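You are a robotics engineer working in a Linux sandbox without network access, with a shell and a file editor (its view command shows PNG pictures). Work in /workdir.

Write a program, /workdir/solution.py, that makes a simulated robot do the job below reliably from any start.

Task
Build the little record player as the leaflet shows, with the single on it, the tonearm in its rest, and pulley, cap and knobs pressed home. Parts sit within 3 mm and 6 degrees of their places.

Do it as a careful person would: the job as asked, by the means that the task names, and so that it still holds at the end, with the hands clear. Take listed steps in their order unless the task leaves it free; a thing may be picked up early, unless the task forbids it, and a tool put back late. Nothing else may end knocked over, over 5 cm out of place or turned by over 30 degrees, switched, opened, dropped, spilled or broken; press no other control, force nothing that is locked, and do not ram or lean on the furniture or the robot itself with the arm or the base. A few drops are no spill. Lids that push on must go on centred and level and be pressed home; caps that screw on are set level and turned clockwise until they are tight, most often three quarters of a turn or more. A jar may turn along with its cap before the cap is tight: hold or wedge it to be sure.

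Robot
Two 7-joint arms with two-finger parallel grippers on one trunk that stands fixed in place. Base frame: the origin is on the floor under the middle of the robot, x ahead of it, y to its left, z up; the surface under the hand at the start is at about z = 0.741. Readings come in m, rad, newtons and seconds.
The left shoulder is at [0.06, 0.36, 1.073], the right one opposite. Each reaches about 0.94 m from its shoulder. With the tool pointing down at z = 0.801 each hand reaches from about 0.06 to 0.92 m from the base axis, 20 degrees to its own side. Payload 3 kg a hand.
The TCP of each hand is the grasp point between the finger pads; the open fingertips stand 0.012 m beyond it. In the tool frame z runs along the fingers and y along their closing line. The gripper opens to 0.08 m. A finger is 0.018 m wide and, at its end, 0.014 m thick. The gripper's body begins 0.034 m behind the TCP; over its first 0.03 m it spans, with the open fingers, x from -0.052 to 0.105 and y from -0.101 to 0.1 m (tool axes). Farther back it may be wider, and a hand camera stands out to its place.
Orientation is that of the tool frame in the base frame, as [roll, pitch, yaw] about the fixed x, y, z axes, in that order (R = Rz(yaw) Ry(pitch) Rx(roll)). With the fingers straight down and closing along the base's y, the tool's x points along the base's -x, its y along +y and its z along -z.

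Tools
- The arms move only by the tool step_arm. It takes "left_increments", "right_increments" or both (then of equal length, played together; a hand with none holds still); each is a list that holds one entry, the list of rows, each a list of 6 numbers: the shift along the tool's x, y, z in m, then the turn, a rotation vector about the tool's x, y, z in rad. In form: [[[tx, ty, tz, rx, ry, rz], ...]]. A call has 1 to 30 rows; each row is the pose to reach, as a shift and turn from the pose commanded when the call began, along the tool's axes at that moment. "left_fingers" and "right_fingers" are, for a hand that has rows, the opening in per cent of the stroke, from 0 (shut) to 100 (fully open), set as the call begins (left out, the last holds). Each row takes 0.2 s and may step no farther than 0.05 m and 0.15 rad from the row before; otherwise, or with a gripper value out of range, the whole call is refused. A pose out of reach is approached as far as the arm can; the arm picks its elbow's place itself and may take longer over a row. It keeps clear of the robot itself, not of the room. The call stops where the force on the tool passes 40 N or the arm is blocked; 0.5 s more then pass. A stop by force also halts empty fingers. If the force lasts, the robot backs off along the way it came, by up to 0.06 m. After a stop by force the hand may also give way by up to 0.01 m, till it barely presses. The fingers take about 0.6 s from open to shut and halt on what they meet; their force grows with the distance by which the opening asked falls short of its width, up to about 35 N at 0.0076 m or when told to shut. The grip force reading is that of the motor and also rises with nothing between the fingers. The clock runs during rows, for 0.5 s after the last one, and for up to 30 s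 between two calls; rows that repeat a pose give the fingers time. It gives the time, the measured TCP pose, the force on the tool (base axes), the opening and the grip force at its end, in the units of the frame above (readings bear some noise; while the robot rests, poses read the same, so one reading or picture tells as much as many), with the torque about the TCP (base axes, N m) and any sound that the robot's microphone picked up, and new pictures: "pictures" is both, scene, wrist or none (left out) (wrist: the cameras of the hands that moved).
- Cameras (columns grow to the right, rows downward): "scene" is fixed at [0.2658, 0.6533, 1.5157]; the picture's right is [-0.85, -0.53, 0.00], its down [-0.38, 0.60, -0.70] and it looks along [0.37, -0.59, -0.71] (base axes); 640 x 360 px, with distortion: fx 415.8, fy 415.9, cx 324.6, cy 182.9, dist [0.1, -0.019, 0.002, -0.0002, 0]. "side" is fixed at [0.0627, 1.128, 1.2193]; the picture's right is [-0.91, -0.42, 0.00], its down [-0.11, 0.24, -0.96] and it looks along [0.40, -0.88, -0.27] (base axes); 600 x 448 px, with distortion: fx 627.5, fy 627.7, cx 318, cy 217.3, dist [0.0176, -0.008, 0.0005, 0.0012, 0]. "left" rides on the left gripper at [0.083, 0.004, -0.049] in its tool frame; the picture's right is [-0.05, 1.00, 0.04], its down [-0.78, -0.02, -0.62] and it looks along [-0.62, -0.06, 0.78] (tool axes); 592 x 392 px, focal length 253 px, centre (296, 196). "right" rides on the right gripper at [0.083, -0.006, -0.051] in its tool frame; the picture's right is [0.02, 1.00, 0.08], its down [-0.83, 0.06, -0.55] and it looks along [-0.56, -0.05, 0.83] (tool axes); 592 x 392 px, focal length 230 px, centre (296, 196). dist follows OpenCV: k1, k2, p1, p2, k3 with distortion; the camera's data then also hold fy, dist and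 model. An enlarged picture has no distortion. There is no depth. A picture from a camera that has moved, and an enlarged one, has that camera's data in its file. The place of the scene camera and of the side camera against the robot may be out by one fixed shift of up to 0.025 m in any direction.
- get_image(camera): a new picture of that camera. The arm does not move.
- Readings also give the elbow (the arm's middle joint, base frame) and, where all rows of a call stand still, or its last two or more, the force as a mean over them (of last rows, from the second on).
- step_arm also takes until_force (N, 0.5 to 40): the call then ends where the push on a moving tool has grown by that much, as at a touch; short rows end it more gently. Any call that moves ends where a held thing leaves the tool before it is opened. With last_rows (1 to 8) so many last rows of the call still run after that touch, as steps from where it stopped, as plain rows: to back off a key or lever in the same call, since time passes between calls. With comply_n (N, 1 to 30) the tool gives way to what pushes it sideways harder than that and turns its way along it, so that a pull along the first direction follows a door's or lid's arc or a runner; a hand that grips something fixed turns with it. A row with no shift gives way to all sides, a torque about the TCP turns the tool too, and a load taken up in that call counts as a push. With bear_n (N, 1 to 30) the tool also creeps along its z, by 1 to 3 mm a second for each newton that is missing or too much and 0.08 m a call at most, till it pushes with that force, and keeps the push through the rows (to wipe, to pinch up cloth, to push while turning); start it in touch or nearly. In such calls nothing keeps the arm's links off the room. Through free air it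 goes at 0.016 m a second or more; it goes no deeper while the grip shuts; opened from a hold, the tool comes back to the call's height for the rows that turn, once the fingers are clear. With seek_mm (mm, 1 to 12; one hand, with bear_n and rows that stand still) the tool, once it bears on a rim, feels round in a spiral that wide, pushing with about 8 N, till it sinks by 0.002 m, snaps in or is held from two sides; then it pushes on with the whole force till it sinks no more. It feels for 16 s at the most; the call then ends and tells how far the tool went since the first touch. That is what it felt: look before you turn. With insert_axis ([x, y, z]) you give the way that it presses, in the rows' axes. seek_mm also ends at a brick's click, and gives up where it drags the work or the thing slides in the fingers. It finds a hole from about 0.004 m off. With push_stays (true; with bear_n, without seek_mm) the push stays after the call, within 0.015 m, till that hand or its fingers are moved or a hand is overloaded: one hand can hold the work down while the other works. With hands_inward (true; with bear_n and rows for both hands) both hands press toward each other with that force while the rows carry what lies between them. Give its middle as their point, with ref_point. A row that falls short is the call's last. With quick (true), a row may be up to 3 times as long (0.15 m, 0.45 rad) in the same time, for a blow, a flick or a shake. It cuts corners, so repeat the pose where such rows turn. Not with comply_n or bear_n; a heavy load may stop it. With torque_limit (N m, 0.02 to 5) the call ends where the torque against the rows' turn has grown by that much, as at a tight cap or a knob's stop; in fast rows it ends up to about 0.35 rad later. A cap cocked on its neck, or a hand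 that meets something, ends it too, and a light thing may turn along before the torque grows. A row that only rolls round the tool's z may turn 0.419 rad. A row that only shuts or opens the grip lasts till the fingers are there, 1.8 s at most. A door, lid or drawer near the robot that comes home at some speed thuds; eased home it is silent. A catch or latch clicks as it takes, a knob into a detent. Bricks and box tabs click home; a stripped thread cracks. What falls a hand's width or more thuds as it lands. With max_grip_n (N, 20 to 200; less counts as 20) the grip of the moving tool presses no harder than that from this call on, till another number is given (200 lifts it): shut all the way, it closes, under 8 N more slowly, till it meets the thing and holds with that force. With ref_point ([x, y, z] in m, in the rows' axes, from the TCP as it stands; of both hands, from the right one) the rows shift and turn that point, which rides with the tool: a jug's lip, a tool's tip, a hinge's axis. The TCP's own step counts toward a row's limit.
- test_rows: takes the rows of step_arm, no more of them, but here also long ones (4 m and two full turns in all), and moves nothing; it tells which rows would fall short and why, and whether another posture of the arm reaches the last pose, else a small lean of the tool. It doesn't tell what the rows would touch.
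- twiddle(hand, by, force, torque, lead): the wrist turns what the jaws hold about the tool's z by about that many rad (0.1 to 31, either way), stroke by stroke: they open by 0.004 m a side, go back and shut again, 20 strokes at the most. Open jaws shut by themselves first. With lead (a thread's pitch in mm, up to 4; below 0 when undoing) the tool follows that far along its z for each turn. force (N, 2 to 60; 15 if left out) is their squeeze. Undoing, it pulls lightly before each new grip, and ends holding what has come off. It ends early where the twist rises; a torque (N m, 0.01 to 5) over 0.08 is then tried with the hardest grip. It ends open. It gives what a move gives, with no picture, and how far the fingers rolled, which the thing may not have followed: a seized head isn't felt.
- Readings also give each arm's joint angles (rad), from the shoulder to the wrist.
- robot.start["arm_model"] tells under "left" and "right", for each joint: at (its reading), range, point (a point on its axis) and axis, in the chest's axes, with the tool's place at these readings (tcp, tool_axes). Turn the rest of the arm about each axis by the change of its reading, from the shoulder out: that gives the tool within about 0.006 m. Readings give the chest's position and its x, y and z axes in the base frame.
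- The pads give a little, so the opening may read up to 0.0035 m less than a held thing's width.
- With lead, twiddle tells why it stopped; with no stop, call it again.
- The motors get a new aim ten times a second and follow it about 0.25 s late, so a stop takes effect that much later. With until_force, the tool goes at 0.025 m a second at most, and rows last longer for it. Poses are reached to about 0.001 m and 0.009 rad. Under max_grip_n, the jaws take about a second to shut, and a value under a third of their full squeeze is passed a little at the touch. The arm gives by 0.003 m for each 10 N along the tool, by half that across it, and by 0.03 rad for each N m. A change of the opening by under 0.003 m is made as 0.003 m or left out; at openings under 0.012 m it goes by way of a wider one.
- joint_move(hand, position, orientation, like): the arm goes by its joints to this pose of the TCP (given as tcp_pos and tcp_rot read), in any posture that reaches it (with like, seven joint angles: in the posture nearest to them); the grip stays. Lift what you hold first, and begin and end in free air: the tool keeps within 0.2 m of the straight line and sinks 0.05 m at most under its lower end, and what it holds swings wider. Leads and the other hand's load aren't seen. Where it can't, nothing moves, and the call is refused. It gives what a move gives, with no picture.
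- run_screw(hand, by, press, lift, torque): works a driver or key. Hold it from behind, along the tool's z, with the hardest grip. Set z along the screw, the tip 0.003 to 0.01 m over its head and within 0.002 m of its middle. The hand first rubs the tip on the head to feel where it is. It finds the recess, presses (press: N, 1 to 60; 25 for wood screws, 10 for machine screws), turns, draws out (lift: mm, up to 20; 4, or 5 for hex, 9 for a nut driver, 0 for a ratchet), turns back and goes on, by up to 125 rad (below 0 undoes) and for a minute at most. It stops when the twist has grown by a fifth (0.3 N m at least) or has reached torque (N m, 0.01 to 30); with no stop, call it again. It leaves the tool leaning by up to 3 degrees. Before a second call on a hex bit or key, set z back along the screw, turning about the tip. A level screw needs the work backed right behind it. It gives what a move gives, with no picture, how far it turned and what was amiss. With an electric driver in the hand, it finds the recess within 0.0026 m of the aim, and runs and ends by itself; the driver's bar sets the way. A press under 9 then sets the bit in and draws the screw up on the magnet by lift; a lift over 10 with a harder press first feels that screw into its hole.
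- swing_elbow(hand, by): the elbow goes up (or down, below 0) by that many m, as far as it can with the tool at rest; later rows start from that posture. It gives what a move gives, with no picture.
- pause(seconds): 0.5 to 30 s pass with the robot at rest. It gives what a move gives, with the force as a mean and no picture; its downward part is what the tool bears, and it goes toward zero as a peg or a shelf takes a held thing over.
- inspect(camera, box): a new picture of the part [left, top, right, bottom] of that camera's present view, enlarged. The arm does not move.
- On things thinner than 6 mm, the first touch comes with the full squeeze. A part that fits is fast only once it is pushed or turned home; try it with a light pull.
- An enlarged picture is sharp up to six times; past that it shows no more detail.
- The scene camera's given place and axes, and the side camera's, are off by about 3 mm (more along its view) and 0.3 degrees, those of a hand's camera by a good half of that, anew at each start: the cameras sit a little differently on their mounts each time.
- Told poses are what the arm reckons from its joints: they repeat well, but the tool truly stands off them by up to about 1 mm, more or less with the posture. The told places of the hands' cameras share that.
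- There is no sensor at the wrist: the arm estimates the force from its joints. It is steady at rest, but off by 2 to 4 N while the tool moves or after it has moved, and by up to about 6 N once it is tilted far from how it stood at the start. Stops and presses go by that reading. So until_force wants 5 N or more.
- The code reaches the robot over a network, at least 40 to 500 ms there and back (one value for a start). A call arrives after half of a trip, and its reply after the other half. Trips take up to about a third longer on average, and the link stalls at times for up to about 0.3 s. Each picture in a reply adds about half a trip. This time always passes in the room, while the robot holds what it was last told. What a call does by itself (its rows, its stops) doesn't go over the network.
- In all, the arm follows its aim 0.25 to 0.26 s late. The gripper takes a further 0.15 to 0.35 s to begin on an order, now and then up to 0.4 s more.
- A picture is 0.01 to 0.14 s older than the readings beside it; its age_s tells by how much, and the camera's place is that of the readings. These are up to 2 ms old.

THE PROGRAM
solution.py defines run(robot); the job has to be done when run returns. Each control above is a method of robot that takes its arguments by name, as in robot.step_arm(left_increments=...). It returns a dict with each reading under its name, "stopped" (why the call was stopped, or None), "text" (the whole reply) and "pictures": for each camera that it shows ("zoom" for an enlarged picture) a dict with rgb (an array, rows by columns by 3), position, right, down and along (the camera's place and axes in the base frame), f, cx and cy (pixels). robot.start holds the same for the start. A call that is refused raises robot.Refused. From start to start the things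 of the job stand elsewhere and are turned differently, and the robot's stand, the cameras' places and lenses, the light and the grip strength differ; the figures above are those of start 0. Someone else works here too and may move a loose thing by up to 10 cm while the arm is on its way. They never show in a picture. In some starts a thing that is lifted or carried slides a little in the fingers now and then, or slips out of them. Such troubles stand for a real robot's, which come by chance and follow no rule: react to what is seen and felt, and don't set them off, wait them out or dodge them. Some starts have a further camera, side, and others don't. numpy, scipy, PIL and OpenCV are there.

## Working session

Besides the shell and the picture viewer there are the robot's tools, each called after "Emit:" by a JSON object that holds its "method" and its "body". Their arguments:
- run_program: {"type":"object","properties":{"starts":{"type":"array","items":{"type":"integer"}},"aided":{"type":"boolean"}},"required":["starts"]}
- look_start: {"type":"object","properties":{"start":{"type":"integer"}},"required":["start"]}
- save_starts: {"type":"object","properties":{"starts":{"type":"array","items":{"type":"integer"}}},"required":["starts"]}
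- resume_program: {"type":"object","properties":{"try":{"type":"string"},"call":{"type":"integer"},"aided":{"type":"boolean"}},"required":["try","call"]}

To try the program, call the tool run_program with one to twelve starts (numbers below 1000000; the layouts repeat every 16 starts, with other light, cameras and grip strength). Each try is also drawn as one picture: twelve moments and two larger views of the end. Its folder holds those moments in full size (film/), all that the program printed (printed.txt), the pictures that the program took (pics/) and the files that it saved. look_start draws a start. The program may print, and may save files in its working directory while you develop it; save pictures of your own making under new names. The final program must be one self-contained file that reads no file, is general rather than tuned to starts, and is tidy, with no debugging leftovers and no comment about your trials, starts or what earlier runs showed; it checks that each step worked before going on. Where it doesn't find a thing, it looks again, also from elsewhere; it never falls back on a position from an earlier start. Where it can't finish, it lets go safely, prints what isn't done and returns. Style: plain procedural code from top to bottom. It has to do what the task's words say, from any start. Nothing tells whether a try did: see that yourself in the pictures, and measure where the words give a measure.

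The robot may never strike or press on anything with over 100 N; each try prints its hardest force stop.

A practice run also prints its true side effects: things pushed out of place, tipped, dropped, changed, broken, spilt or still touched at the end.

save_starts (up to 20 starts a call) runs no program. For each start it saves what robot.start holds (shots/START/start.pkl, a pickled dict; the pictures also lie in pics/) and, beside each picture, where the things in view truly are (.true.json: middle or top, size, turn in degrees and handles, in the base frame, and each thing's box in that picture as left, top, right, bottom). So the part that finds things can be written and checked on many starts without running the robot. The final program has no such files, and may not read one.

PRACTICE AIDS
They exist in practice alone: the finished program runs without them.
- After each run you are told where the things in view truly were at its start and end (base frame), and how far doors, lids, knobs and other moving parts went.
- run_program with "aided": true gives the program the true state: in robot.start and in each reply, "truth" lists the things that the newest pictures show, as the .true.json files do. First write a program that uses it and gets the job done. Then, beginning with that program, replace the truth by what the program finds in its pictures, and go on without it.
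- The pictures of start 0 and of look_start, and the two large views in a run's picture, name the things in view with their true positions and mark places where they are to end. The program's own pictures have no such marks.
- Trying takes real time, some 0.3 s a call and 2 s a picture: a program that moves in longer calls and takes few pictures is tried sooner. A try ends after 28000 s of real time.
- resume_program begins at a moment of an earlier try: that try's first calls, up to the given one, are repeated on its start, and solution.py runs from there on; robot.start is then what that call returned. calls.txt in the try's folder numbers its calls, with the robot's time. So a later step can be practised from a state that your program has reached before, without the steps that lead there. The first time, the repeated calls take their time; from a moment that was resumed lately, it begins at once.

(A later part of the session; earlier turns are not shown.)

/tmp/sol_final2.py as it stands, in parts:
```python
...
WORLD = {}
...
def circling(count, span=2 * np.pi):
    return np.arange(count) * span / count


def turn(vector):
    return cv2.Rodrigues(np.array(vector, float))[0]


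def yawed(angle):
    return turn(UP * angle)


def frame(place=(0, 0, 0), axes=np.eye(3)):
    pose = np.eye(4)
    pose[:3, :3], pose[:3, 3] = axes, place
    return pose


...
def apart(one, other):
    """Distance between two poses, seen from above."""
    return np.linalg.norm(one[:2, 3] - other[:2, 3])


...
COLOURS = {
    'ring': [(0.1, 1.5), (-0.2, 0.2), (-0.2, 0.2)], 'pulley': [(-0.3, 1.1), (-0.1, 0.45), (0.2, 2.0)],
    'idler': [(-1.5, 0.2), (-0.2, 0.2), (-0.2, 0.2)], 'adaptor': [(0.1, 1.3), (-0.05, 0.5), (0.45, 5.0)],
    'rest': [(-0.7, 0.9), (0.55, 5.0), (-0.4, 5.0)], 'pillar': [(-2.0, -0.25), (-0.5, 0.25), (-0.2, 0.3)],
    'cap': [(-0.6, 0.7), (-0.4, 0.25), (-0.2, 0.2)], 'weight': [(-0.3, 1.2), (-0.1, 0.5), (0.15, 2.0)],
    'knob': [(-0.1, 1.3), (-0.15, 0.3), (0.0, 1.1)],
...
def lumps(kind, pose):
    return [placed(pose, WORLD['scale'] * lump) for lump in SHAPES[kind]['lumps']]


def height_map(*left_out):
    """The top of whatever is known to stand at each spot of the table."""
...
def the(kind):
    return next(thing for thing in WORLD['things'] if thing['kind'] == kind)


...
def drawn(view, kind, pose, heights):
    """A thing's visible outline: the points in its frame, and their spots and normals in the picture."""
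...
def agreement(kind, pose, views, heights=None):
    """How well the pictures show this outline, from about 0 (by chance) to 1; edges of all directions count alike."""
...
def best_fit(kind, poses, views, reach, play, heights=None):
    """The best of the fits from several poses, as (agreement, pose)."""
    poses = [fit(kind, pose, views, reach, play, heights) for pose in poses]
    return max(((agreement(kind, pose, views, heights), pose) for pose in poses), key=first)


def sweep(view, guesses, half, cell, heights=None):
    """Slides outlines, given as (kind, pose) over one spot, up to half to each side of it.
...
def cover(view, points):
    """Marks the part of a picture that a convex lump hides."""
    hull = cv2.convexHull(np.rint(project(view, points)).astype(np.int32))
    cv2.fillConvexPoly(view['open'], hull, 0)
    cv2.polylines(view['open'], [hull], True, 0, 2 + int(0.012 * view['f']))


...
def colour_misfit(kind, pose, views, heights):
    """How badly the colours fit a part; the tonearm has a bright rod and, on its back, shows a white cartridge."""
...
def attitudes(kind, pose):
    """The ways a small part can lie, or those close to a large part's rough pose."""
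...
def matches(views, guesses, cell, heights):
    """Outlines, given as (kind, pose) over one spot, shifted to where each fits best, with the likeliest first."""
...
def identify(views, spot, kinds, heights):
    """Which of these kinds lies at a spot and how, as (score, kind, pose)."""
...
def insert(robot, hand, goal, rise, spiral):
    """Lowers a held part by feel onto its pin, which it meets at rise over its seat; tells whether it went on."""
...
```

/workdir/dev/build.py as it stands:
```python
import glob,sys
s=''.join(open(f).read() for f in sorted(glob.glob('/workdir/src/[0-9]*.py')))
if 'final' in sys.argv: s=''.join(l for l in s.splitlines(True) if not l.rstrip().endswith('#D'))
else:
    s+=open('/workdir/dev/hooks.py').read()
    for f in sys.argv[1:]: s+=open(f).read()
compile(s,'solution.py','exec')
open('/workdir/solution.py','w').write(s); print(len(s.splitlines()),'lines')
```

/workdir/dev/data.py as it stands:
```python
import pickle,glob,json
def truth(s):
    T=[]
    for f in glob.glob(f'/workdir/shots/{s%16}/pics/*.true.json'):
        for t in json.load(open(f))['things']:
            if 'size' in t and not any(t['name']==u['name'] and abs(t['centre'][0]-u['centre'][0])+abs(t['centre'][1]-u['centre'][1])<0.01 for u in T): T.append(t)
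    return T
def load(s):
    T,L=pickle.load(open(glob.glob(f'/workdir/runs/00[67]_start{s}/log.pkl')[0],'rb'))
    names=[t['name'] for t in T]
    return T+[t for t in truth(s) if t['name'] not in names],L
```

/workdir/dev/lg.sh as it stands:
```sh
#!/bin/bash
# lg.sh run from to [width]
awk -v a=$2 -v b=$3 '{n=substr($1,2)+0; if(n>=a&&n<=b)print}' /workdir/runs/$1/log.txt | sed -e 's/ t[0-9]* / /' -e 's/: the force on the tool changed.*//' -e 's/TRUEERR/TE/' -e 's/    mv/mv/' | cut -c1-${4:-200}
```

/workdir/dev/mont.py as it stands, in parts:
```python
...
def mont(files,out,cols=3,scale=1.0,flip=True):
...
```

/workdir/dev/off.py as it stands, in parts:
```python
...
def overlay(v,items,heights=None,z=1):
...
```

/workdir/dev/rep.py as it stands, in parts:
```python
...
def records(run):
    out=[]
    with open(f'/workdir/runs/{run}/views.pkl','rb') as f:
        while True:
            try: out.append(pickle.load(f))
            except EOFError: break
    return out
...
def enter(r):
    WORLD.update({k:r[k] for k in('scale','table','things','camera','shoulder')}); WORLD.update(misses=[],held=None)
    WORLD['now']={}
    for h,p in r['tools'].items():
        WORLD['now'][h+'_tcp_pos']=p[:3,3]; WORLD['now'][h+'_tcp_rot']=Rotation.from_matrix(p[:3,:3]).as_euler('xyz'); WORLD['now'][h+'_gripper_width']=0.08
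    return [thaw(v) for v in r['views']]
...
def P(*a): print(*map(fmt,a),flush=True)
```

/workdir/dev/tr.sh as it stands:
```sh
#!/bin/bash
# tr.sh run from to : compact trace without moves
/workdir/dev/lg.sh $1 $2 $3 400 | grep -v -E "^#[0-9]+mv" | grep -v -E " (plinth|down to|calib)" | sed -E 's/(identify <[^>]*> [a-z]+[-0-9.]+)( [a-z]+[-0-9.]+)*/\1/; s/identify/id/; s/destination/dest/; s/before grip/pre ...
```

View /workdir/runs/030_start114/film.png

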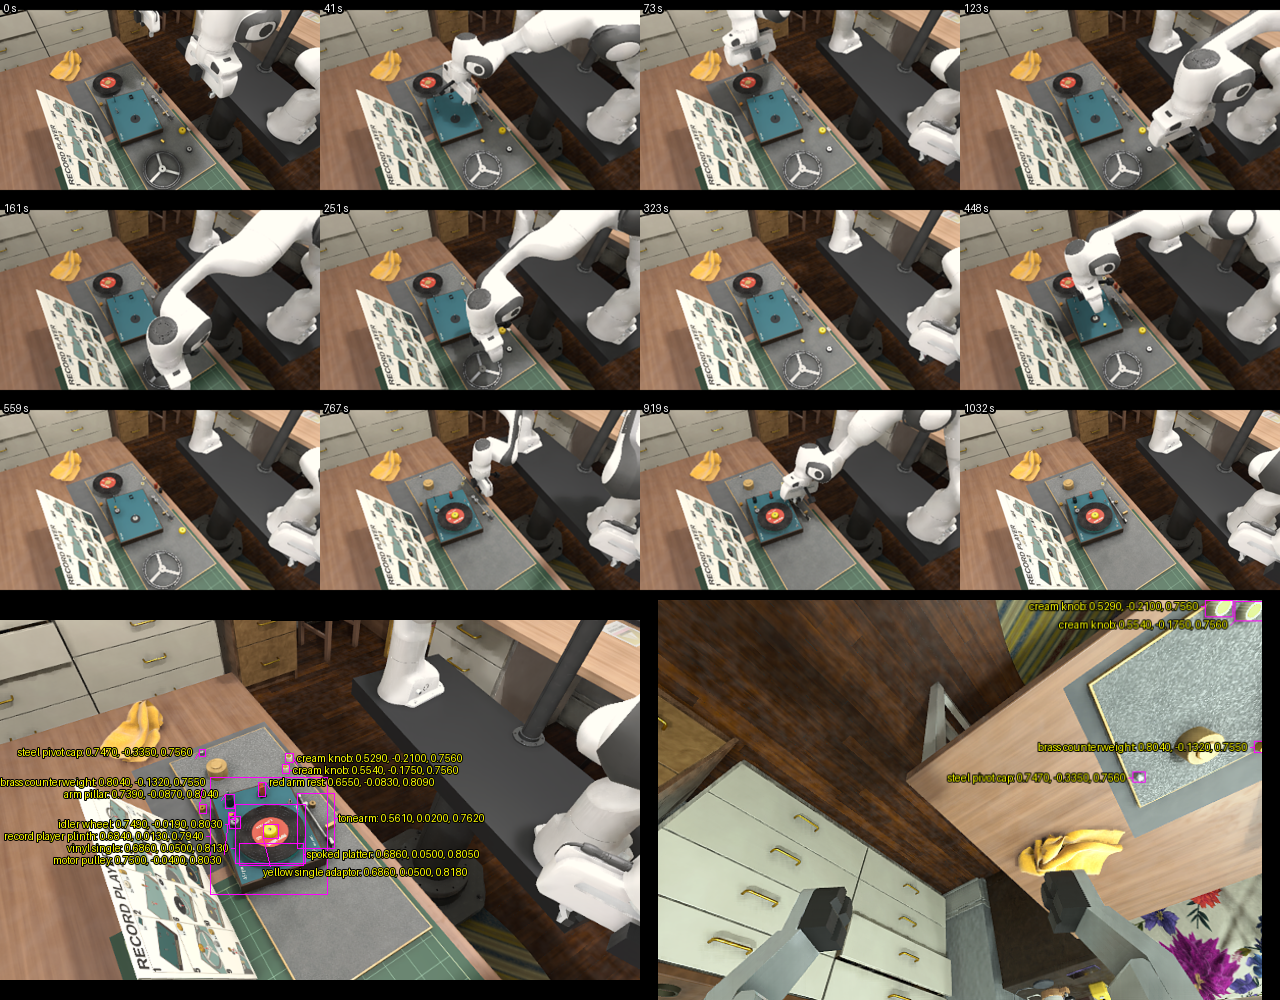

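```bash
cd /workdir && tail -n 62 runs/030_start114/calls.txt | tr '\n' ';' ; ls runs/030_start114/pics/*.png | tail -n 22 | xargs -n1 basename | tr '\n' ' '; cat dev/mont.py; python dev/mont.py /tmp/m.png 4 0.5 0 $(ls runs/030_start114/pics/*.png | tail -n 20)
```

```text
389 807.6 s step_arm;390 810.0 s step_arm;391 811.6 s step_arm;392 813.2 s step_arm;393 813.3 s inspect;394 814.6 s step_arm;395 817.2 s pause;396 818.4 s step_arm;397 819.7 s step_arm;398 824.4 s step_arm;399 826.2 s step_arm;400 826.2 s inspect;401 828.3 s step_arm;402 828.4 s inspect;403 848.8 s step_arm;404 848.8 s inspect;405 850.8 s step_arm;406 850.9 s inspect;407 872.5 s step_arm;408 873.2 s step_arm;409 874.4 s step_arm;410 879.0 s joint_move;411 885.3 s step_arm;412 887.1 s step_arm;413 887.2 s inspect;414 889.2 s step_arm;415 889.3 s inspect;416 916.5 s step_arm;417 916.5 s inspect;418 919.4 s step_arm;419 921.9 s step_arm;420 923.2 s step_arm;421 924.8 s step_arm;422 927.3 s pause;423 929.0 s step_arm;424 930.4 s step_arm;425 934.2 s step_arm;426 935.8 s step_arm;427 935.9 s inspect;428 937.9 s step_arm;429 938.0 s inspect;430 955.1 s step_arm;431 955.2 s inspect;432 957.2 s step_arm;433 957.3 s inspect;434 978.4 s step_arm;435 979.6 s step_arm;436 979.7 s inspect;437 981.7 s step_arm;438 981.8 s inspect;439 1004.5 s step_arm;440 1005.6 s step_arm;441 1005.7 s inspect;442 1007.9 s step_arm;443 1007.9 s inspect;444 1017.8 s step_arm;445 1019.0 s step_arm;446 1019.0 s inspect;447 1021.1 s step_arm;448 1021.1 s inspect;449 1030.5 s step_arm;450 1031.7 s step_arm;428_zoom.png 430_zoom.png 432_zoom.png 434_zoom.png 440_zoom.png 447_zoom.png 449_zoom.png 451_zoom.png 453_zoom.png 461_zoom.png 463_zoom.png 465_zoom.png 476_zoom.png 478_zoom.png 480_zoom.png 482_zoom.png 486_zoom.png 488_zoom.png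 491_zoom.png 493_zoom.png 496_zoom.png 498_zoom.png import sys,cv2,glob,numpy as np
def mont(files,out,cols=3,scale=1.0,flip=True):
    ims=[]
    for f in files:
        im=cv2.imread(f) if isinstance(f,str) else f
        if flip: im=im[::-1,::-1].copy()
        im=cv2.resize(im,(int(592*scale),int(392*scale)),interpolation=cv2.INTER_AREA)
        if isinstance(f,str): cv2.putText(im,f.split('/')[-1][:-4],(3,14),0,0.45,(0,255,255),1)
        ims.append(im)
    while len(ims)%cols: ims.append(np.zeros_like(ims[0]))
    cv2.imwrite(out,np.vstack([np.hstack(ims[i:i+cols]) for i in range(0,len(ims),cols)]))
if __name__=='__main__':
    a=sys.argv
    mont(a[5:],a[1],int(a[2]),float(a[3]),a[4]=='1')
```

View /tmp/m.png

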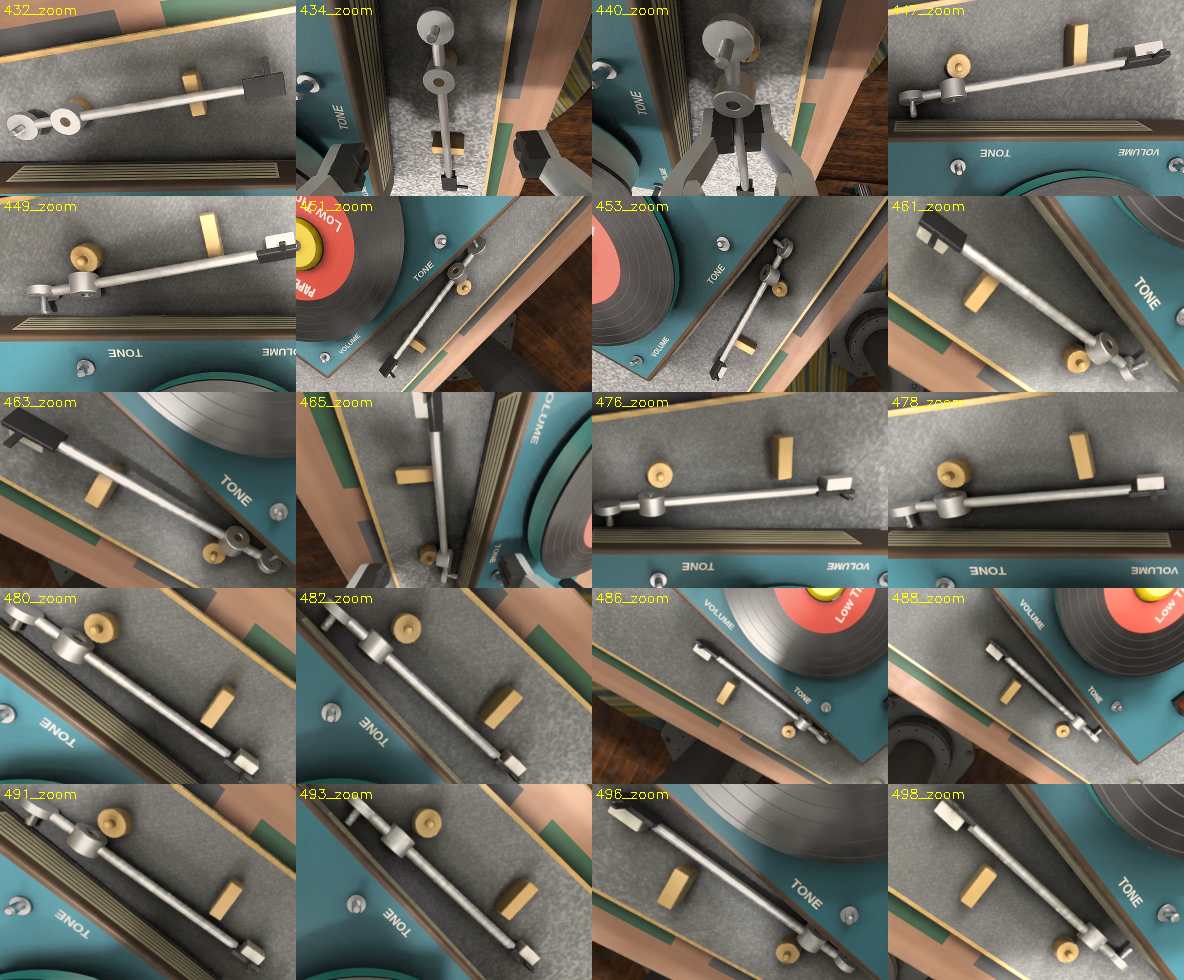

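```bash
cd /workdir && cat dev/hooks.py && cat dev/x_drop.py && ls dev && sed -n 1,60p dev/t_mc.py
```

```text
import time, traceback, pickle
DEV = {'log': None, 'truth': {}, 'n': 0, 'calls': 0, 't0': time.time(), 'pics': 0, 'fresh': []}
DNAMES={'record player plinth':'plinth','idler wheel':'idler','white bearing ring':'ring','spoked platter':'platter','yellow single adaptor':'adaptor','vinyl single':'single','arm pillar':'pillar','red arm rest':'rest','tonearm':'tonearm','brass counterweight':'weight','motor pulley':'pulley','steel pivot cap':'cap','cream knob':'knob'}
def dev_fmt(x):
    if isinstance(x, np.ndarray) and x.shape == (4, 4):
        t = np.degrees(tilt(x)); return '<%.1f %.1f %.1f y%.0f t%.1f>' % (*(x[:3, 3] * 1000), np.degrees(heading(x)), t)
    if isinstance(x, np.ndarray): return '[' + ' '.join('%.3g' % round(v, 2) for v in x.ravel()) + ']'
    if isinstance(x, (float, np.floating)): return '%.3g' % round(x, 4)
    return str(x)
def log(*a):
    if DEV['log'] is None: DEV['log'] = open('log.txt', 'w')
    print('#%d t%.0f' % (DEV['calls'], WORLD.get('now', {}).get('clock', 0)), *map(dev_fmt, a), file=DEV['log'], flush=True)
def dev_reply(paths):
    r = WORLD['now']
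    ex = [l for l in r['text'].split('\n') if l.strip() and not l.startswith(('left_', 'right_', 'chest', 'clock', 'truth')) and 'joints allow' not in l]
    for h in paths:
        log('   mv', h[0], tool(h), 'err', (tool(h) - paths[h][-1])[:3, 3] * 1000, 'F', np.array(r[h + '_wrist_force']), 'w%.1f g%.0f' % (opening(h) * 1000, r[h + '_finger_force']), *[e[:330] for e in ex], 'q', ' '.join('%.1f' % a for a in r[h + '_joint angles']))
def dev_error(kind, pose):
    c = [t for t in DEV['fresh'] if DNAMES.get(t['name']) == kind and 'size' in t]
    if not c: return ''
    p = placed(pose, np.array([5, -56.2, 3]) * WORLD['scale']) if kind == 'tonearm' else pose[:3, 3]
    t = min(c, key=lambda t: np.linalg.norm(p - t['centre']))
    return 'TRUEERR ' + dev_fmt(((p - t['centre']) * 1000).round(1)) + ' tilt %s' % t['tilt']
def dev_draw(tag, views, items, heights):
    ims = []
    for v in views:
        im = v['rgb'][..., ::-1].copy()
        for k, p in items:
            _, sp, n, _ = drawn(v, k, p, heights)
            if len(sp) < 2: continue
            g = (sample(v['edges'], sp) * np.c_[n[:, 0] ** 2 - n[:, 1] ** 2, 2 * n[:, 0] * n[:, 1]]).sum(1)
            for a, b in zip(sp, g): cv2.circle(im, tuple(int(x) for x in a * 16), 12, (0, 255, 0) if b > 0.4 else (0, 0, 255), -1, cv2.LINE_AA, 4)
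        ims.append(im)
    DEV['n'] += 1
    for i, im in enumerate(ims): cv2.imwrite('o%03d_%03d_%s_%s%d.jpg' % (DEV['calls'], DEV['n'], tag, items[0][0], i), im)
    with open('views.pkl', 'ab') as f:
        pickle.dump({'call': DEV['calls'], 'tag': tag, 'items': items, 'scale': WORLD['scale'], 'table': WORLD['table'], 'things': WORLD['things'], 'camera': WORLD['camera'], 'shoulder': WORLD['shoulder'], 'tools': {h: tool(h) for h in SIDES},
                     'views': [{**v, 'edges': None, 'blurs': {}, 'rgb': cv2.imencode('.jpg', v['rgb'], [1, 96])[1], 'open': cv2.imencode('.png', v['open'])[1]} for v in views]}, f)
class DevRobot:
    def __init__(self, robot): self.r = robot; self.start = robot.start; self.Refused = robot.Refused
    def __getattr__(self, name):
        def call(**kw):
            r = getattr(self.r, name)(**kw); DEV['calls'] += 1; DEV['pics'] += name == 'inspect'
            if r.get('truth') is not None: DEV['fresh'] = r['truth']
            return r
        return call
def dev_wrap(robot):
    return DevRobot(robot)
def dev_judge(robot):
    T = {}
    for cam in ('scene', 'left', 'right'):
        for t in robot.get_image(camera=cam).get('truth') or []:
            if t['name'] in DNAMES and 'size' in t: T[(t['name'], *np.round(t['centre'], 2))] = t
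    if not T: return
    pl = [t for t in T.values() if DNAMES[t['name']] == 'plinth'][0]; sc = WORLD['scale']; out = []
    base = frame([*pl['centre'][:2], pl['foot_top_z'][0] + 46 * sc], yawed(np.radians(pl['yaw'])))
    for kind, seat in STEPS:
        c = [t for t in T.values() if DNAMES[t['name']] == kind]
        if not c: continue
        want = (np.array(seat) + ([5, -56.2, 3.5] if kind == 'tonearm' else 0)) * sc
        t = min(c, key=lambda t: np.linalg.norm(placed(base, want) - t['centre']))
        e = (placed(np.linalg.inv(base), t['centre']) - want) * 1000; dy = (t['yaw'] - pl['yaw'] + 90) % 180 - 90 if kind in ('rest', 'tonearm') else 0
        if np.abs(e).max() > 1.9 or 2 < t['tilt'] < 178 or abs(dy) > 2: out.append(f"{kind} {dev_fmt(e.round(1))} t{t['tilt']} y{dy}")
    print('JUDGE', '; '.join(out) or 'all tight'); log('JUDGE', '; '.join(out) or 'all tight')
def dev_end(robot):
    if DEV['fresh']: dev_judge(robot)
    print('calls', DEV['calls'], 'pics', DEV['pics'], 'real %.0f cpu %.0f' % (time.time() - DEV['t0'], time.process_time()))

# stress test: parts are let fall once on their way
_travel, _mount = travel, mount
DROP = {'rng': None, 'done': set(), 'platter': None}
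def travel(robot, hand, goal, alone=True):
    th = WORLD['held']
    if th and id(th) not in DROP['done'] and hand == th['hand'] and apart(goal @ th['grip'], seat_of(th)) < 0.005:
        DROP['done'].add(id(th))
        if DROP['rng'] is None: DROP['rng'] = np.random.default_rng(int(1e7 * abs(robot.start['left_tcp_pos'][0])) + SEED)
        if DROP['rng'].random() > DROP_P.get(th['kind'], DROP_P['*']): return _travel(robot, hand, goal, alone)
        for other in SIDES:
            if other != hand: _travel(robot, other, parked(other), False)
        way = route(hand, goal); k = DROP['rng'].integers(1, max(len(way) - 3, 2))
        if th['kind'] == 'single':
            p = DROP['platter'][:3, 3] + 0.03 * UP
            c, flat = min(((strain(hand, g), g) for a in circling(12) for g in [frame(p, yawed(a)) @ np.linalg.inv(th['grip'])]), key=first)
            if c < 50 and DROP['rng'].random() < 0.5: way = route(hand, flat); k = len(way) - 1
        follow(robot, hand, way[:k])
        follow(robot, hand, way[k:k + 3], width=opening(hand) + 0.008)
        follow(robot, hand, [aim(hand)] * 2, width=0)
        WORLD['now'] = robot.pause(seconds=2)
        log('DROPPED', th['kind'], tool(hand))
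        return False
    return _travel(robot, hand, goal, alone)
def mount(robot, thing):
    if thing['kind'] == 'platter': DROP['platter'] = thing['pose']
    if not _mount(robot, thing):
        print('FAILED', thing['kind'], DEV['calls']); log('FAILED', thing['kind'], thing['pose'])
        return thing['kind'] not in ('ring', 'platter', 'adaptor', 'pillar', 'tonearm', 'rest', 'single')
    return True
ba0.py
base0.py
build.py
data.py
ed.py
ev.py
hooks.py
lg.sh
m0.py
meas1.py
meas2.py
meas3.py
met.py
mont.py
off.py
pads.py
par.sh
rep.py
res.py
short.py
slips.py
t_ag.py
t_arm.py
t_big.py
t_blob.py
t_cal.py
t_cap.py
t_choose.py
t_col.py
t_flip.py
t_id.py
t_map.py
t_mc.py
t_nogrip.py
t_nudge.py
t_patch.py
t_pins.py
t_plan.py
t_prise.py
t_rest.py
t_rod.py
t_small.py
t_wide.py
tr.sh
ts.sh
v0.py
x_at.py
x_drop.py
x_dropn.py
x_err.py
x_hold.py
x_perch.py
x_prise.py
x_single.py
"""planner Monte-Carlo: parts fallen anywhere along their way"""
from rep import *
import off,copy,collections
for n in ('log','dev_draw','dev_error'): setattr(off,n,globals()[n])
rng=np.random.default_rng(int(sys.argv[1])); res=collections.Counter(); bad=[]
def settle(th,xy,R,ground):
    p=frame([*xy,0],R); low=np.vstack(lumps(th['kind'],p))[:,2].min(); return shifted(p,(ground-low)*UP)
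for run in sys.argv[2:]:
    R=records(run)
    for kind in COLOURS:
        rs=[r for r in R if r['tag']=='pre' and r['items'][0][0]==kind]
        if not rs: continue
        for rep_ in range(5):
            r=copy.deepcopy({**rs[0],'views':[]}); enter(r)
            th=[t for t in WORLD['things'] if t['kind']==kind and 'seat' in t and not t.get('mounted')][0]; th.update(tried=[],stopovers=0)
            h=height_map(th); a,b=th['pose'][:2,3],seat_of(th)[:2,3]
            opts={'ring':['up'],'idler':['up'],'adaptor':['up','down'],'pillar':['up','side','side'],'weight':['up','side'],'rest':['up','side','broad','broad','down']}.get(kind,['up','side','side','down'])
            att=opts[rng.integers(len(opts))]; A={'up':(0,0,0),'down':(np.pi,0,0),'side':(0,np.pi/2,0),'broad':(np.pi/2,0,0)}[att]
            while True:
                xy=a+rng.random()*(b-a)+rng.normal(0,0.03,2); g=float(height_at(h,np.r_[xy,0]))
                if min(abs(g-z) for z in (WORLD['table'],the('board')['pose'][2,3],the('plinth')['pose'][2,3]))>0.001 and not (the('single').get('mounted') and abs(g-the('single')['pose'][2,3])<0.003): continue
                th['pose']=settle(th,xy,yawed(rng.uniform(0,6.3))@turn(A),g)
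                if np.ptp(height_at(h,np.vstack([extent(th),th['pose'][:3,3]])))<0.001: break
            p0=th['pose']; seq=''
            for it in range(6):
                w=choose_grip(th) or choose_grip(th,(-0.012,-0.006,0.006,0.012))
                if not w: seq+='X'; break
                maps=room(th); gr=relative(w[1],th['pose']); c,goal,seated=destination(th,w[0],w[1],gr,maps,free_spots(th,maps[0]))
                if seated: seq+='!'; break
                p=goal@gr; th['stopovers']+=1; g=float(height_at(h,p[:3,3])); z=p[:3,2]
                to=UP if tilt(p)<0.8 else unit(z*[1,1,0]); seq+='s' if tilt(p)<0.8 else 'l' if abs(tilt(p)-1.57)<0.3 else 'L'
                ax=np.cross(z,to); th['pose']=settle(th,p[:2,3],turn(unit(ax)*np.arccos(np.clip(z@to,-1,1)))@p[:3,:3],g)
            res[att,seq]+=1
            if seq[-1]!='!': P(run,kind,att,seq,relative(the('plinth')['pose'],p0),'abs',p0[:3,3]*1000); bad.append((r,p0))
print(sorted(res.items())); pickle.dump(bad,open(f'/tmp/bad{sys.argv[1]}.pkl','wb'))
```

```bash
cd /workdir && python dev/build.py && cat dev/rep.py && cat dev/t_nogrip.py && cat dev/ed.py
```

```text
1851 lines
"""replay helpers for a run folder"""
from off import *
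import json,os
def log(*a): pass
def dev_draw(*a): pass
def dev_error(*a): return ''
def records(run):
    out=[]
    with open(f'/workdir/runs/{run}/views.pkl','rb') as f:
        while True:
            try: out.append(pickle.load(f))
            except EOFError: break
    return out
def thaw(v):
    v=dict(v); v['rgb']=cv2.imdecode(v['rgb'],1); v['open']=cv2.imdecode(v['open'],0); v['blurs']={}; v['edges']=edge_field(blurred(v,1.0)); return v
def enter(r):
    WORLD.update({k:r[k] for k in('scale','table','things','camera','shoulder')}); WORLD.update(misses=[],held=None)
    WORLD['now']={}
    for h,p in r['tools'].items():
        WORLD['now'][h+'_tcp_pos']=p[:3,3]; WORLD['now'][h+'_tcp_rot']=Rotation.from_matrix(p[:3,:3]).as_euler('xyz'); WORLD['now'][h+'_gripper_width']=0.08
    return [thaw(v) for v in r['views']]
def fmt(x):
    if isinstance(x, np.ndarray) and x.shape == (4, 4):
        return '<%.1f %.1f %.1f y%.1f t%.1f>' % (*(x[:3, 3] * 1000), np.degrees(heading(x)), np.degrees(tilt(x)))
    if isinstance(x, np.ndarray): return '[' + ' '.join('%.3g' % round(v, 2) for v in x.ravel()) + ']'
    if isinstance(x, (float, np.floating)): return '%.4g' % round(x, 4)
    return str(x)
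def P(*a): print(*map(fmt,a),flush=True)
from rep import *
import off
for n in ('log','dev_draw','dev_error'): setattr(off,n,globals()[n])
CASES=(('025_start42',759),)
for run,call in CASES:
    r=[r for r in records(run) if r['call']==call and r['tag']=='id'][0]; views=enter(r); kind,pose=r['items'][0]
    WORLD['things']=[t for t in WORLD['things'] if not (t['kind']==kind and (kind!='knob' or apart(t['pose'],pose)<0.02))]
    th={'kind':kind,'pose':pose,'seat':dict(STEPS)[kind],'tried':[]}; WORLD['things'].append(th); t=time.time()
    maps=room(th); w=sorted([(c+e,h,g,wd) for e,p in handholds(th) for c,h,g,wd in grips(p,maps,(0,-0.012,-0.006,0.006,0.012))],key=first)
    if w: P(run,kind,'in plinth',relative(the('plinth')['pose'],pose)[:3,3]/WORLD['scale'],len(w),*w[0],'strain',strain(w[0][1],w[0][2]),'sunk',1000*sunk(maps[0],placed(w[0][2],hand_points(w[0][3]))))
    way=choose_grip(th) or choose_grip(th,(-0.012,-0.006,0.006,0.012))
    if way:
        g=relative(way[1],pose); d=destination(th,way[0],way[1],g,maps,free_spots(th,maps[0])); P('   ->',*way,*d,'part',d[1]@g,time.time()-t)
import re,glob
def F(n): return glob.glob(f'/workdir/src/{n}*.py')[0]
def rep(n,a,b,cnt=1):
    s=open(F(n)).read(); assert s.count(a)>=1 and (cnt==0 or s.count(a)==cnt),(n,a,s.count(a)); open(F(n),'w').write(s.replace(a,b))
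def fn(name,new):
    """replace a top-level function by new text (may be empty or several functions)"""
    for f in sorted(glob.glob('/workdir/src/[0-9]*.py')):
        s=open(f).read(); m=re.search(r'^def %s\(.*?(?=\n\n\n|\Z)'%name,s,re.S|re.M)
        if m:
            new=new.strip('\n'); tail=s[m.end():] or '\n'
            s=s[:m.start()]+new+tail if new else s[:m.start()].rstrip('\n')+tail
            open(f,'w').write(s); return
    raise KeyError(name)
```

Emit:
{"method": "run_program", "body": {"starts": [114], "aided": true}}

```text
start 114: the program ran to its end; ended at 1428 s after 662 calls; force stops 0; side effects: none; picture: runs/031_start114/film.png
truly, at the start (base frame, m): record player plinth middle [0.684, 0.013, 0.794], turned -93.0 degrees; idler wheel middle [0.524, 0.276, 0.753], turned -35.0 degrees; white bearing ring middle [0.471, 0.184, 0.75], turned -127.0 degrees; spoked platter middle [0.672, 0.308, 0.756], turned -129.0 degrees; yellow single adaptor middle [0.503, 0.18, 0.755], turned 68.0 degrees; vinyl single middle [0.73, -0.241, 0.782], turned -51.0 degrees; arm pillar middle [0.483, -0.093, 0.753], turned -164.0 degrees; red arm rest middle [0.493, -0.132, 0.758], turned -177.0 degrees; tonearm middle [0.53, 0.025, 0.771], turned -173.0 degrees; brass counterweight middle [0.804, -0.132, 0.755], turned 80.0 degrees; motor pulley middle [0.612, 0.192, 0.755], turned 22.0 degrees; steel pivot cap middle [0.747, -0.335, 0.756], turned 128.0 degrees; cream knob middle [0.529, -0.21, 0.756], turned -38.0 degrees; cream knob middle [0.554, -0.175, 0.756], turned 46.0 degrees; record player project board middle [0.647, 0.019, 0.763], turned -83.0 degrees
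truly, at the end (base frame, m): record player plinth middle [0.684, 0.013, 0.794], turned -93.0 degrees; idler wheel middle [0.749, -0.019, 0.803], turned -37.0 degrees; white bearing ring middle [0.687, 0.05, 0.794], turned 172.0 degrees; spoked platter middle [0.686, 0.05, 0.805], turned -124.0 degrees; yellow single adaptor middle [0.687, 0.05, 0.818], turned 66.0 degrees; vinyl single middle [0.687, 0.051, 0.813], turned 10.0 degrees; arm pillar middle [0.739, -0.087, 0.804], turned 180.0 degrees; red arm rest middle [0.656, -0.082, 0.809], turned -93.0 degrees; tonearm middle [0.687, -0.089, 0.827], turned -93.0 degrees; brass counterweight middle [0.805, -0.132, 0.755], turned 79.0 degrees; motor pulley middle [0.75, -0.041, 0.803], turned 69.0 degrees; steel pivot cap middle [0.788, -0.134, 0.756], turned 70.0 degrees; cream knob middle [0.529, -0.21, 0.756], turned -38.0 degrees; cream knob middle [0.554, -0.175, 0.756], turned 46.0 degrees
JUDGE tonearm [-0.6 -0.3 -2.2] t0 y0.0; cap [43.7 50.8 -84.1] t89 y0; weight [40.8 36.9 -79.7] t0 y0; knob [306 -40.3 -45.1] t0 y0; knob [146 -40.3 -45.1] t0 y0
calls 662 pics 244 real 1757 cpu 210
Not done, these parts are not in their seats: cap, weight, knob, knob
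```

```bash
cd /workdir && grep -n "left the tool\|heard: thud" runs/031_start114/log.txt | cut -c1-110; n=$(grep -n "cap" runs/031_start114/log.txt | grep -i "grip" | head -1 | cut -d: -f2 | cut -d' ' -f1 | tr -d '#'); echo $n; dev/tr.sh 031_start114 $((n-6)) 670 130 | head -70
```

```text
454:#416 t835    mv r <742.5 -99.6 872.7 y42 t179.3> err [2.62 -11.5 5.08] F [0 0.2 0.3] w0.0 g5 stopped in ro
408
#404 id <739 -87.4 825 y-93 t0.2> tone0.71 TE [-0.1 -0.2 1] tilt 0
#404 == tonearm aside 1.32 above -0.0263 angle 0.214
#408 id <747 -335 757 y0 t0.4> cap0.70 TE [0.4 -0.9 1] tilt 0
#408 == cap aside 248 above -82.4 angle 0.369
#408 grip cap 4.09 right <747 -335 763 y45 t179> 0.0288
#410 pre 0.749 [-0.21 0.04 -0.04] TE [0.1 -0.8 0.9] tilt 0
#415 held [0.83] change [-0.54 -0.41 -0.16] [-0.13 -0.44 0] TE [0.5 -0.7 0.6] tilt 0
#415 dest 1.24 <739 -88.1 845 y42 t179> True
#417 LOST <742 -99.8 873 y42 t179>
#424 id <739 -89.7 826 y90 t12.3> cap0.33 TE [-48.8 44.3 70.1] tilt 89
#428 id <740 -89.2 827 y90 t10.5> cap0.33 TE [-47.6 44.8 71.1] tilt 89
#432 id <738 -88.3 832 y-44 t22.3> cap0.27 TE [-49.2 45.7 76] tilt 89
#432 SEARCH 1 0 ['cap']
#437 blob 1.96 <733 -29.2 802 y-0 t0.0>
#442 id <752 -12.2 823 y1 t20.6> pill0.15 TE [13.8 74.8 19] tilt 0
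#442 blob 1.89 <830 59.3 751 y-0 t0.0>
#448 UNTANGLE left [2.677, -1.176, -2.089, 1.559, -1.536, 0.867, -2.026]
#452 untangled [-0.209, -0.421, -0.264, 2.431, -0.12, 1.121, 0.098] <428 561 1093 y28 t179>
#455 id <851 69.3 742 y6 t85.0> ring0.60 TE [164 19.3 -51.9] tilt 0
#455 blob 1.84 <673 38.3 827 y-0 t0.0>
#459 id <679 55.8 833 y-46 t42.0> weig0.24 TE [-125 188 78.8] tilt 0
#459 blob 1.74 <770 -117 802 y-0 t0.0>
#464 id <763 -134 791 y178 t88.5> pill0.18 TE [24.6 -47.2 -12.2] tilt 0
#464 blob 1.71 <767 117 802 y-0 t0.0>
#469 id <778 130 785 y86 t93.9> knob0.20 TE [225 306 29.8] tilt 0
#469 SEARCH 6 0 ['cap']
#494 blob 1.82 <722 -212 760 y-0 t0.0>
#498 id <728 -210 782 y-88 t91.3> idle0.15 TE [-20.5 -191 -20.9] tilt 0
#498 blob 1.78 <586 -5.2 802 y-0 t0.0>
#502 id <577 -24.0 824 y179 t91.5> idle0.15 TE [-172 -5 21.6] tilt 0
#502 blob 1.68 <766 -4.0 802 y-0 t0.0>
#507 id <761 -20.8 788 y0 t3.2> cap0.36 TE [-26.3 113 32.7] tilt 89
#511 id <758 -21.8 780 y-0 t4.1> pill0.48 TE [19.5 65.2 -23.9] tilt 0
#511 blob 1.68 <903 -561 751 y-0 t0.0>
#515 id <895 -575 765 y-56 t90.2> knob0.20 TE [366 -366 9.1] tilt 0
#515 blob 1.61 <769 -116 802 y-0 t0.0>
#519 id <767 -136 804 y0 t2.5> pull0.27 TE [17.7 -95 1] tilt 0
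#519 SEARCH 6 1 ['cap']
#547 blob 2 <556 -192 760 y-0 t0.0>
#551 id <555 -174 759 y-132 t25.3> pull0.38 TE [-194 -133 -43.9] tilt 0
#551 blob 1.92 <795 -143 760 y-0 t0.0>
#555 id <807 -133 758 y0 t2.4> pull0.33 TE [57.6 -92.2 -44.5] tilt 0
#555 blob 1.71 <716 54.4 827 y-0 t0.0>
#562 id <698 50.3 822 y-0 t14.9> weig0.24 TE [-107 182 67.1] tilt 0
#562 blob 1.65 <835 590 751 y-0 t0.0>
#566 id <820 569 767 y124 t93.1> idle0.04 TE [71.4 588 -35.5] tilt 0
#566 blob 1.58 <678 659 751 y-0 t0.0>
#571 id <695 655 740 y0 t1.8> cap0.02 TE [-92.6 790 -15.5] tilt 89
#571 blob 1.55 <651 43.4 827 y-0 t0.0>
#576 id <642 28.3 812 y-150 t87.7> cap0.11 TE [-145 162 56.2] tilt 89
#576 blob 1.43 <737 -74.6 802 y-0 t0.0>
#582 id <726 -89.3 787 y118 t86.6> idle-0.01 TE [-22.8 -70.3 -16] tilt 0
#582 SEARCH 6 2 ['cap']
#608 blob 2.38 <802 -121 784 y-0 t0.0>
#613 id <808 -130 772 y66 t40.5> pull0.21 TE [58.3 -89.4 -30.7] tilt 0
#613 blob 2.26 <552 -160 784 y-0 t0.0>
#615 UNTANGLE right [-0.738, 0.71, 1.285, 2.276, -1.103, 0.841, -1.861]
#619 untangled [-0.176, -0.424, -0.295, 2.431, -0.134, 1.124, 0.11] <428 -561 1093 y-29 t179>
#622 id <555 -174 767 y46 t23.2> pull0.29 TE [-195 -133 -35.2] tilt 0
#622 blob 2.2 <697 48.2 851 y-0 t0.0>
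#628 id <691 54.3 835 y180 t3.5> weig0.24 TE [-113 186 80.9] tilt 0
#628 blob 2.09 <528 -193 784 y-0 t0.0>
#634 id <529 -207 764 y0 t2.6> weig0.24 TE [-276 -75.9 9] tilt 0
#634 blob 2.08 <630 -80.6 826 y-0 t0.0>
#638 id <633 -84.2 824 y87 t85.7> ring0.29 TE [-53.6 -134 30.6] tilt 0
#638 blob 1.77 <846 -493 775 y-0 t0.0>
#642 id <858 -489 780 y151 t89.0> weig0.17 TE [53.1 -357 25.8] tilt 0
#642 blob 1.72 <772 553 775 y-0 t0.0>
#647 id <783 534 756 y-96 t92.3> idle0.08 TE [34.2 554 -46.7] tilt 0
#647 blob 1.65 <852 -583 775 y-0 t0.0>
```

```bash
cd /workdir && ls runs/031_start114/*.jpg | sed 's/.*\///' | awk -F_ '{n=substr($1,2)+0; if(n>=432)print}' | tr '\n' ' ' | cut -c1-900; grep -n "dev_draw" src/*.py | cut -c1-170; python - <<'E'
import sys; sys.path.insert(0,'dev')
import glob
from mont import mont
fs=sorted(glob.glob('runs/031_start114/pics/*_zoom.png')); print(len(fs),[f[-12:-9] for f in fs[138:152]])
mont(sorted(glob.glob('runs/031_start114/o555*'))+sorted(glob.glob('runs/031_start114/o613*')),'/tmp/m.png',4,0.5,False)
E
```

```text
o432_103_id_cap0.jpg o432_103_id_cap1.jpg o437_104_survey_ring0.jpg o437_104_survey_ring1.jpg o442_105_id_pillar0.jpg o442_105_id_pillar1.jpg o455_106_id_ring0.jpg o455_106_id_ring1.jpg o459_107_id_weight0.jpg o459_107_id_weight1.jpg o464_108_id_pillar0.jpg o464_108_id_pillar1.jpg o469_109_id_knob0.jpg o469_109_id_knob1.jpg o494_110_survey_ring0.jpg o494_110_survey_ring1.jpg o494_111_survey_ring0.jpg o494_111_survey_ring1.jpg o494_112_survey_ring0.jpg o494_112_survey_ring1.jpg o494_113_survey_ring0.jpg o494_113_survey_ring1.jpg o494_114_survey_ring0.jpg o494_114_survey_ring1.jpg o494_115_survey_ring0.jpg o494_115_survey_ring1.jpg o498_116_id_idler0.jpg o498_116_id_idler1.jpg o502_117_id_idler0.jpg o502_117_id_idler1.jpg o507_118_id_cap0.jpg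 o507_118_id_cap1.jpg o511_119_id_pillar0.jpg o511_119_id_pillar1.jpg o515_120_id_knob0.jpg o515_120_id_knob1.jpg o519_121_id_pulley0.jpg o519_121_id_
src/60_find.py:34:        dev_draw('cal', [view], [('plinth', pose)], None)  #D
src/60_find.py:217:    dev_draw('id', views, [results[0][1:]], heights)  #D
src/60_find.py:310:    for views, centre in surveys: dev_draw('survey', views, [('ring', frame(centre))], None)  #D
src/60_find.py:371:    dev_draw('plinth', views, [('plinth', pose)], heights)  #D
src/80_handle.py:25:    dev_draw('pre', views, [(kind, pose)], heights)  #D
src/80_handle.py:87:    dev_draw('held', views, [(kind, pose)], None)  #D
244 ['439', '440', '448', '450', '452', '454', '456', '462', '469', '471', '473', '475', '477', '479']
```

View /tmp/m.png

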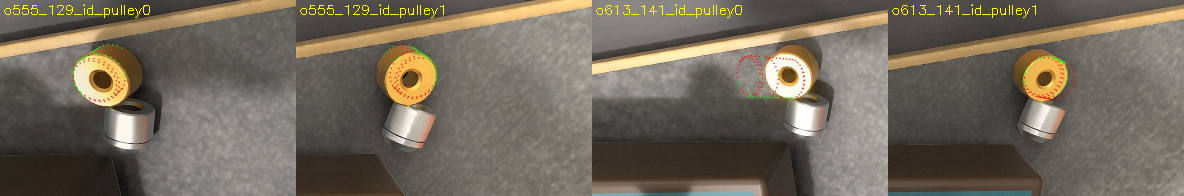

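```bash
cd /workdir && cat dev/off.py && cat > dev/t_nb.py <<'E'
from rep import *
import off
for n in ('log','dev_draw','dev_error'): setattr(off,n,globals()[n])
R=records('031_start114')
for call,sp in ((555,(795,-143,760)),(613,(802,-121,784))):
  for mask in (0,1):
    r=[r for r in R if r['call']==call and r['tag']=='id'][0]; views=enter(r)
    spot=frame(np.array(sp)/1000)
    if mask:
        for t in WORLD['things']:
            if t['kind'] in COLOURS and not t.get('mounted') and apart(t['pose'],spot)<0.06:
                for v in views:
                    for l in lumps(t['kind'],t['pose']): cover(v,l)
    h=height_map(the('board'))
    P(call,mask,*identify(views,spot,[k for k in COLOURS if k!='weight'],h),'|',*identify(views,spot,['cap'],h))
    g=[('cap',frame(spot[:3,3],a)) for a in attitudes('cap',spot)]
    for k,p in matches(views,g,0.0007,h)[:3]: P('    ',p,agreement(k,p,views,h))
    tp=[frame([0.788,-0.134,0.756],yawed(a)@turn([0,np.pi/2,0])) for a in circling(24)]
    s,p=best_fit('cap',tp,views,0.002,(0.003,)*3+(0.1,)*3,h); P('  true',s,p,colour_misfit('cap',p,views,h))
E
cd dev && python t_nb.py
```

```text
"""offline helpers: load src pieces, make views from logged data"""
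import glob,sys,pickle,time
import numpy as np
for f in sorted(glob.glob('/workdir/src/[0-9]*.py')): exec(compile(open(f).read(),f,'exec'))
from data import load
from mont import mont
NAMES={'record player plinth':'plinth','idler wheel':'idler','white bearing ring':'ring','spoked platter':'platter','yellow single adaptor':'adaptor','vinyl single':'single','arm pillar':'pillar','red arm rest':'rest','tonearm':'tonearm','brass counterweight':'weight','motor pulley':'pulley','steel pivot cap':'cap','cream knob':'knob','record player leaflet':'leaflet','record player project board':'board'}
def mk(l):
    tag,hand,(t,R),pic,width=l[:5]
    v=view_of(pic,frame(t,R),width,np.eye(4)); v['tag']=tag; v['hand']=hand
    return v
def setup(T):
    sc=T[0]['size'][0]/290*0.5+[t for t in T if 'board' in t['name']][0]['size'][0]/820*0.5
    out=[]
    for t in T:
        k=NAMES.get(t['name'])
        if k in(None,'leaflet'): continue
        c=np.array(t['centre']); R=yawed(np.radians(t['yaw']))
        if k=='plinth': c[2]=t['foot_top_z'][0]+46*sc
        if k=='board': c[2]=t['foot_top_z'][0]+10*sc; WORLD['table']=t['foot_top_z'][0]
        if k=='tonearm': c=c+R@np.array([-6,56.5,-3])*sc
        out.append({'kind':k,'pose':frame(c,R),'t':t})
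    WORLD['scale']=sc; WORLD['things']=[]
    return out
def overlay(v,items,heights=None,z=1):
    im=cv2.resize(v['rgb'][...,::-1].copy(),None,fx=z,fy=z,interpolation=cv2.INTER_CUBIC)
    cs,_=cv2.findContours(255-v['open'],cv2.RETR_LIST,cv2.CHAIN_APPROX_SIMPLE); cv2.drawContours(im,[c*z for c in cs],-1,(255,128,0),1)
    for k,p in items:
        _,sp,n,_=drawn(v,k,p,heights)
        if len(sp)<2: continue
        g=(sample(v['edges'],sp)*np.c_[n[:,0]**2-n[:,1]**2,2*n[:,0]*n[:,1]]).sum(1)
        for a,b in zip(sp,g): cv2.circle(im,tuple((((a+.5)*z-.5)*16).astype(int)),13,(0,255,0) if b>0.4 else (0,0,255),-1,cv2.LINE_AA,4)
    return im
555 0 0.3279 pulley <807.5 -133.4 758.4 y-0.1 t0.7> | 0.0973 cap <806.7 -133.0 758.6 y0.1 t3.0>
     <806.2 -133.2 758.0 y-0.0 t0.0> 0.3134
     <805.5 -133.2 754.0 y-0.0 t180.0> 0.268
     <804.8 -134.6 758.0 y45.0 t20.1> 0.3022
  true 0.5303 <788.9 -135.1 757.1 y162.7 t88.8> 0
555 1 0.3202 cap <789.2 -135.9 754.6 y-89.4 t20.2> | 0.3202 cap <789.2 -135.9 754.6 y-89.4 t20.2>
     <789.4 -136.0 754.0 y-90.0 t20.1> 0.2812
     <788.0 -136.0 752.0 y-45.0 t20.1> 0.2355
     <788.7 -136.0 758.0 y-0.0 t20.1> 0.2376
  true 0.5654 <789.0 -135.2 757.1 y162.3 t89.4> 0
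613 0 0.2649 knob <810.1 -127.3 766.3 y6.0 t98.2> | 0.1787 cap <813.7 -121.8 793.5 y46.0 t22.8>
     <805.5 -130.8 766.0 y-45.0 t20.1> 0.0663
     <813.9 -121.7 794.0 y45.0 t20.1> 0.1995
     <815.3 -120.3 792.0 y-0.0 t0.0> 0.1605
  true 0.5847 <788.6 -135.2 756.1 y161.5 t90.8> 0
613 1 0.3014 knob <811.4 -128.8 772.3 y-173.8 t80.9> | 0.206 cap <792.2 -133.8 764.3 y44.7 t16.0>
     <792.9 -133.6 766.0 y45.0 t20.1> 0.1707
     <781.7 -108.4 808.0 y-165.0 t90.0> -0.0142
     <794.3 -134.3 766.0 y90.0 t20.1> 0.1272
  true 0.601 <788.6 -135.2 756.2 y161.8 t90.0> 0
```

```bash
cd /workdir/dev && cat > t_nb2.py <<'E'
from rep import *
import off
for n in ('log','dev_draw','dev_error'): setattr(off,n,globals()[n])
R=records('031_start114')
r=[r for r in R if r['call']==555 and r['tag']=='id'][0]; views=enter(r)
spot=frame(np.array((795,-143,760))/1000); h=height_map(the('board'))
tp=[frame([0.788,-0.134,0.756],yawed(a)@turn([0,np.pi/2,0])) for a in circling(24)]
s,p=best_fit('cap',tp,views,0.002,(0.003,)*3+(0.1,)*3,h)
mont([overlay(v,[('cap',p)],h) for v in views],'/tmp/m.png',2,0.8,False)
for v in views:
    P('share',drawn(v,'cap',p,h)[3],agreement('cap',p,[v],h),agreement('cap',p,[v],None))
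    for hh in (h,None):
        sc,sh=sweep(v,[('cap',frame(spot[:3,3],yawed(np.radians(165))@turn([0,np.pi/2,0])))],0.021,0.0007,hh)
        m=sc[0]/np.maximum(sh[0],0.6); k=np.unravel_index(m.argmax(),m.shape); P(m.max(),(np.array(k)-30)*0.7,sh[0][k])
    P(v['pose'][:3,3]*1000)
E
python t_nb2.py
```

```text
share 0.8852 0.5045 0.4482
0.4019 [11.9 10.5] 1
0.4019 [11.9 10.5] 1
[848 -210 930]
share 0.8257 0.5578 0.4806
0.4727 [11.2 9.1] 1
0.4727 [11.2 9.1] 1
[848 -79.3 930]
```

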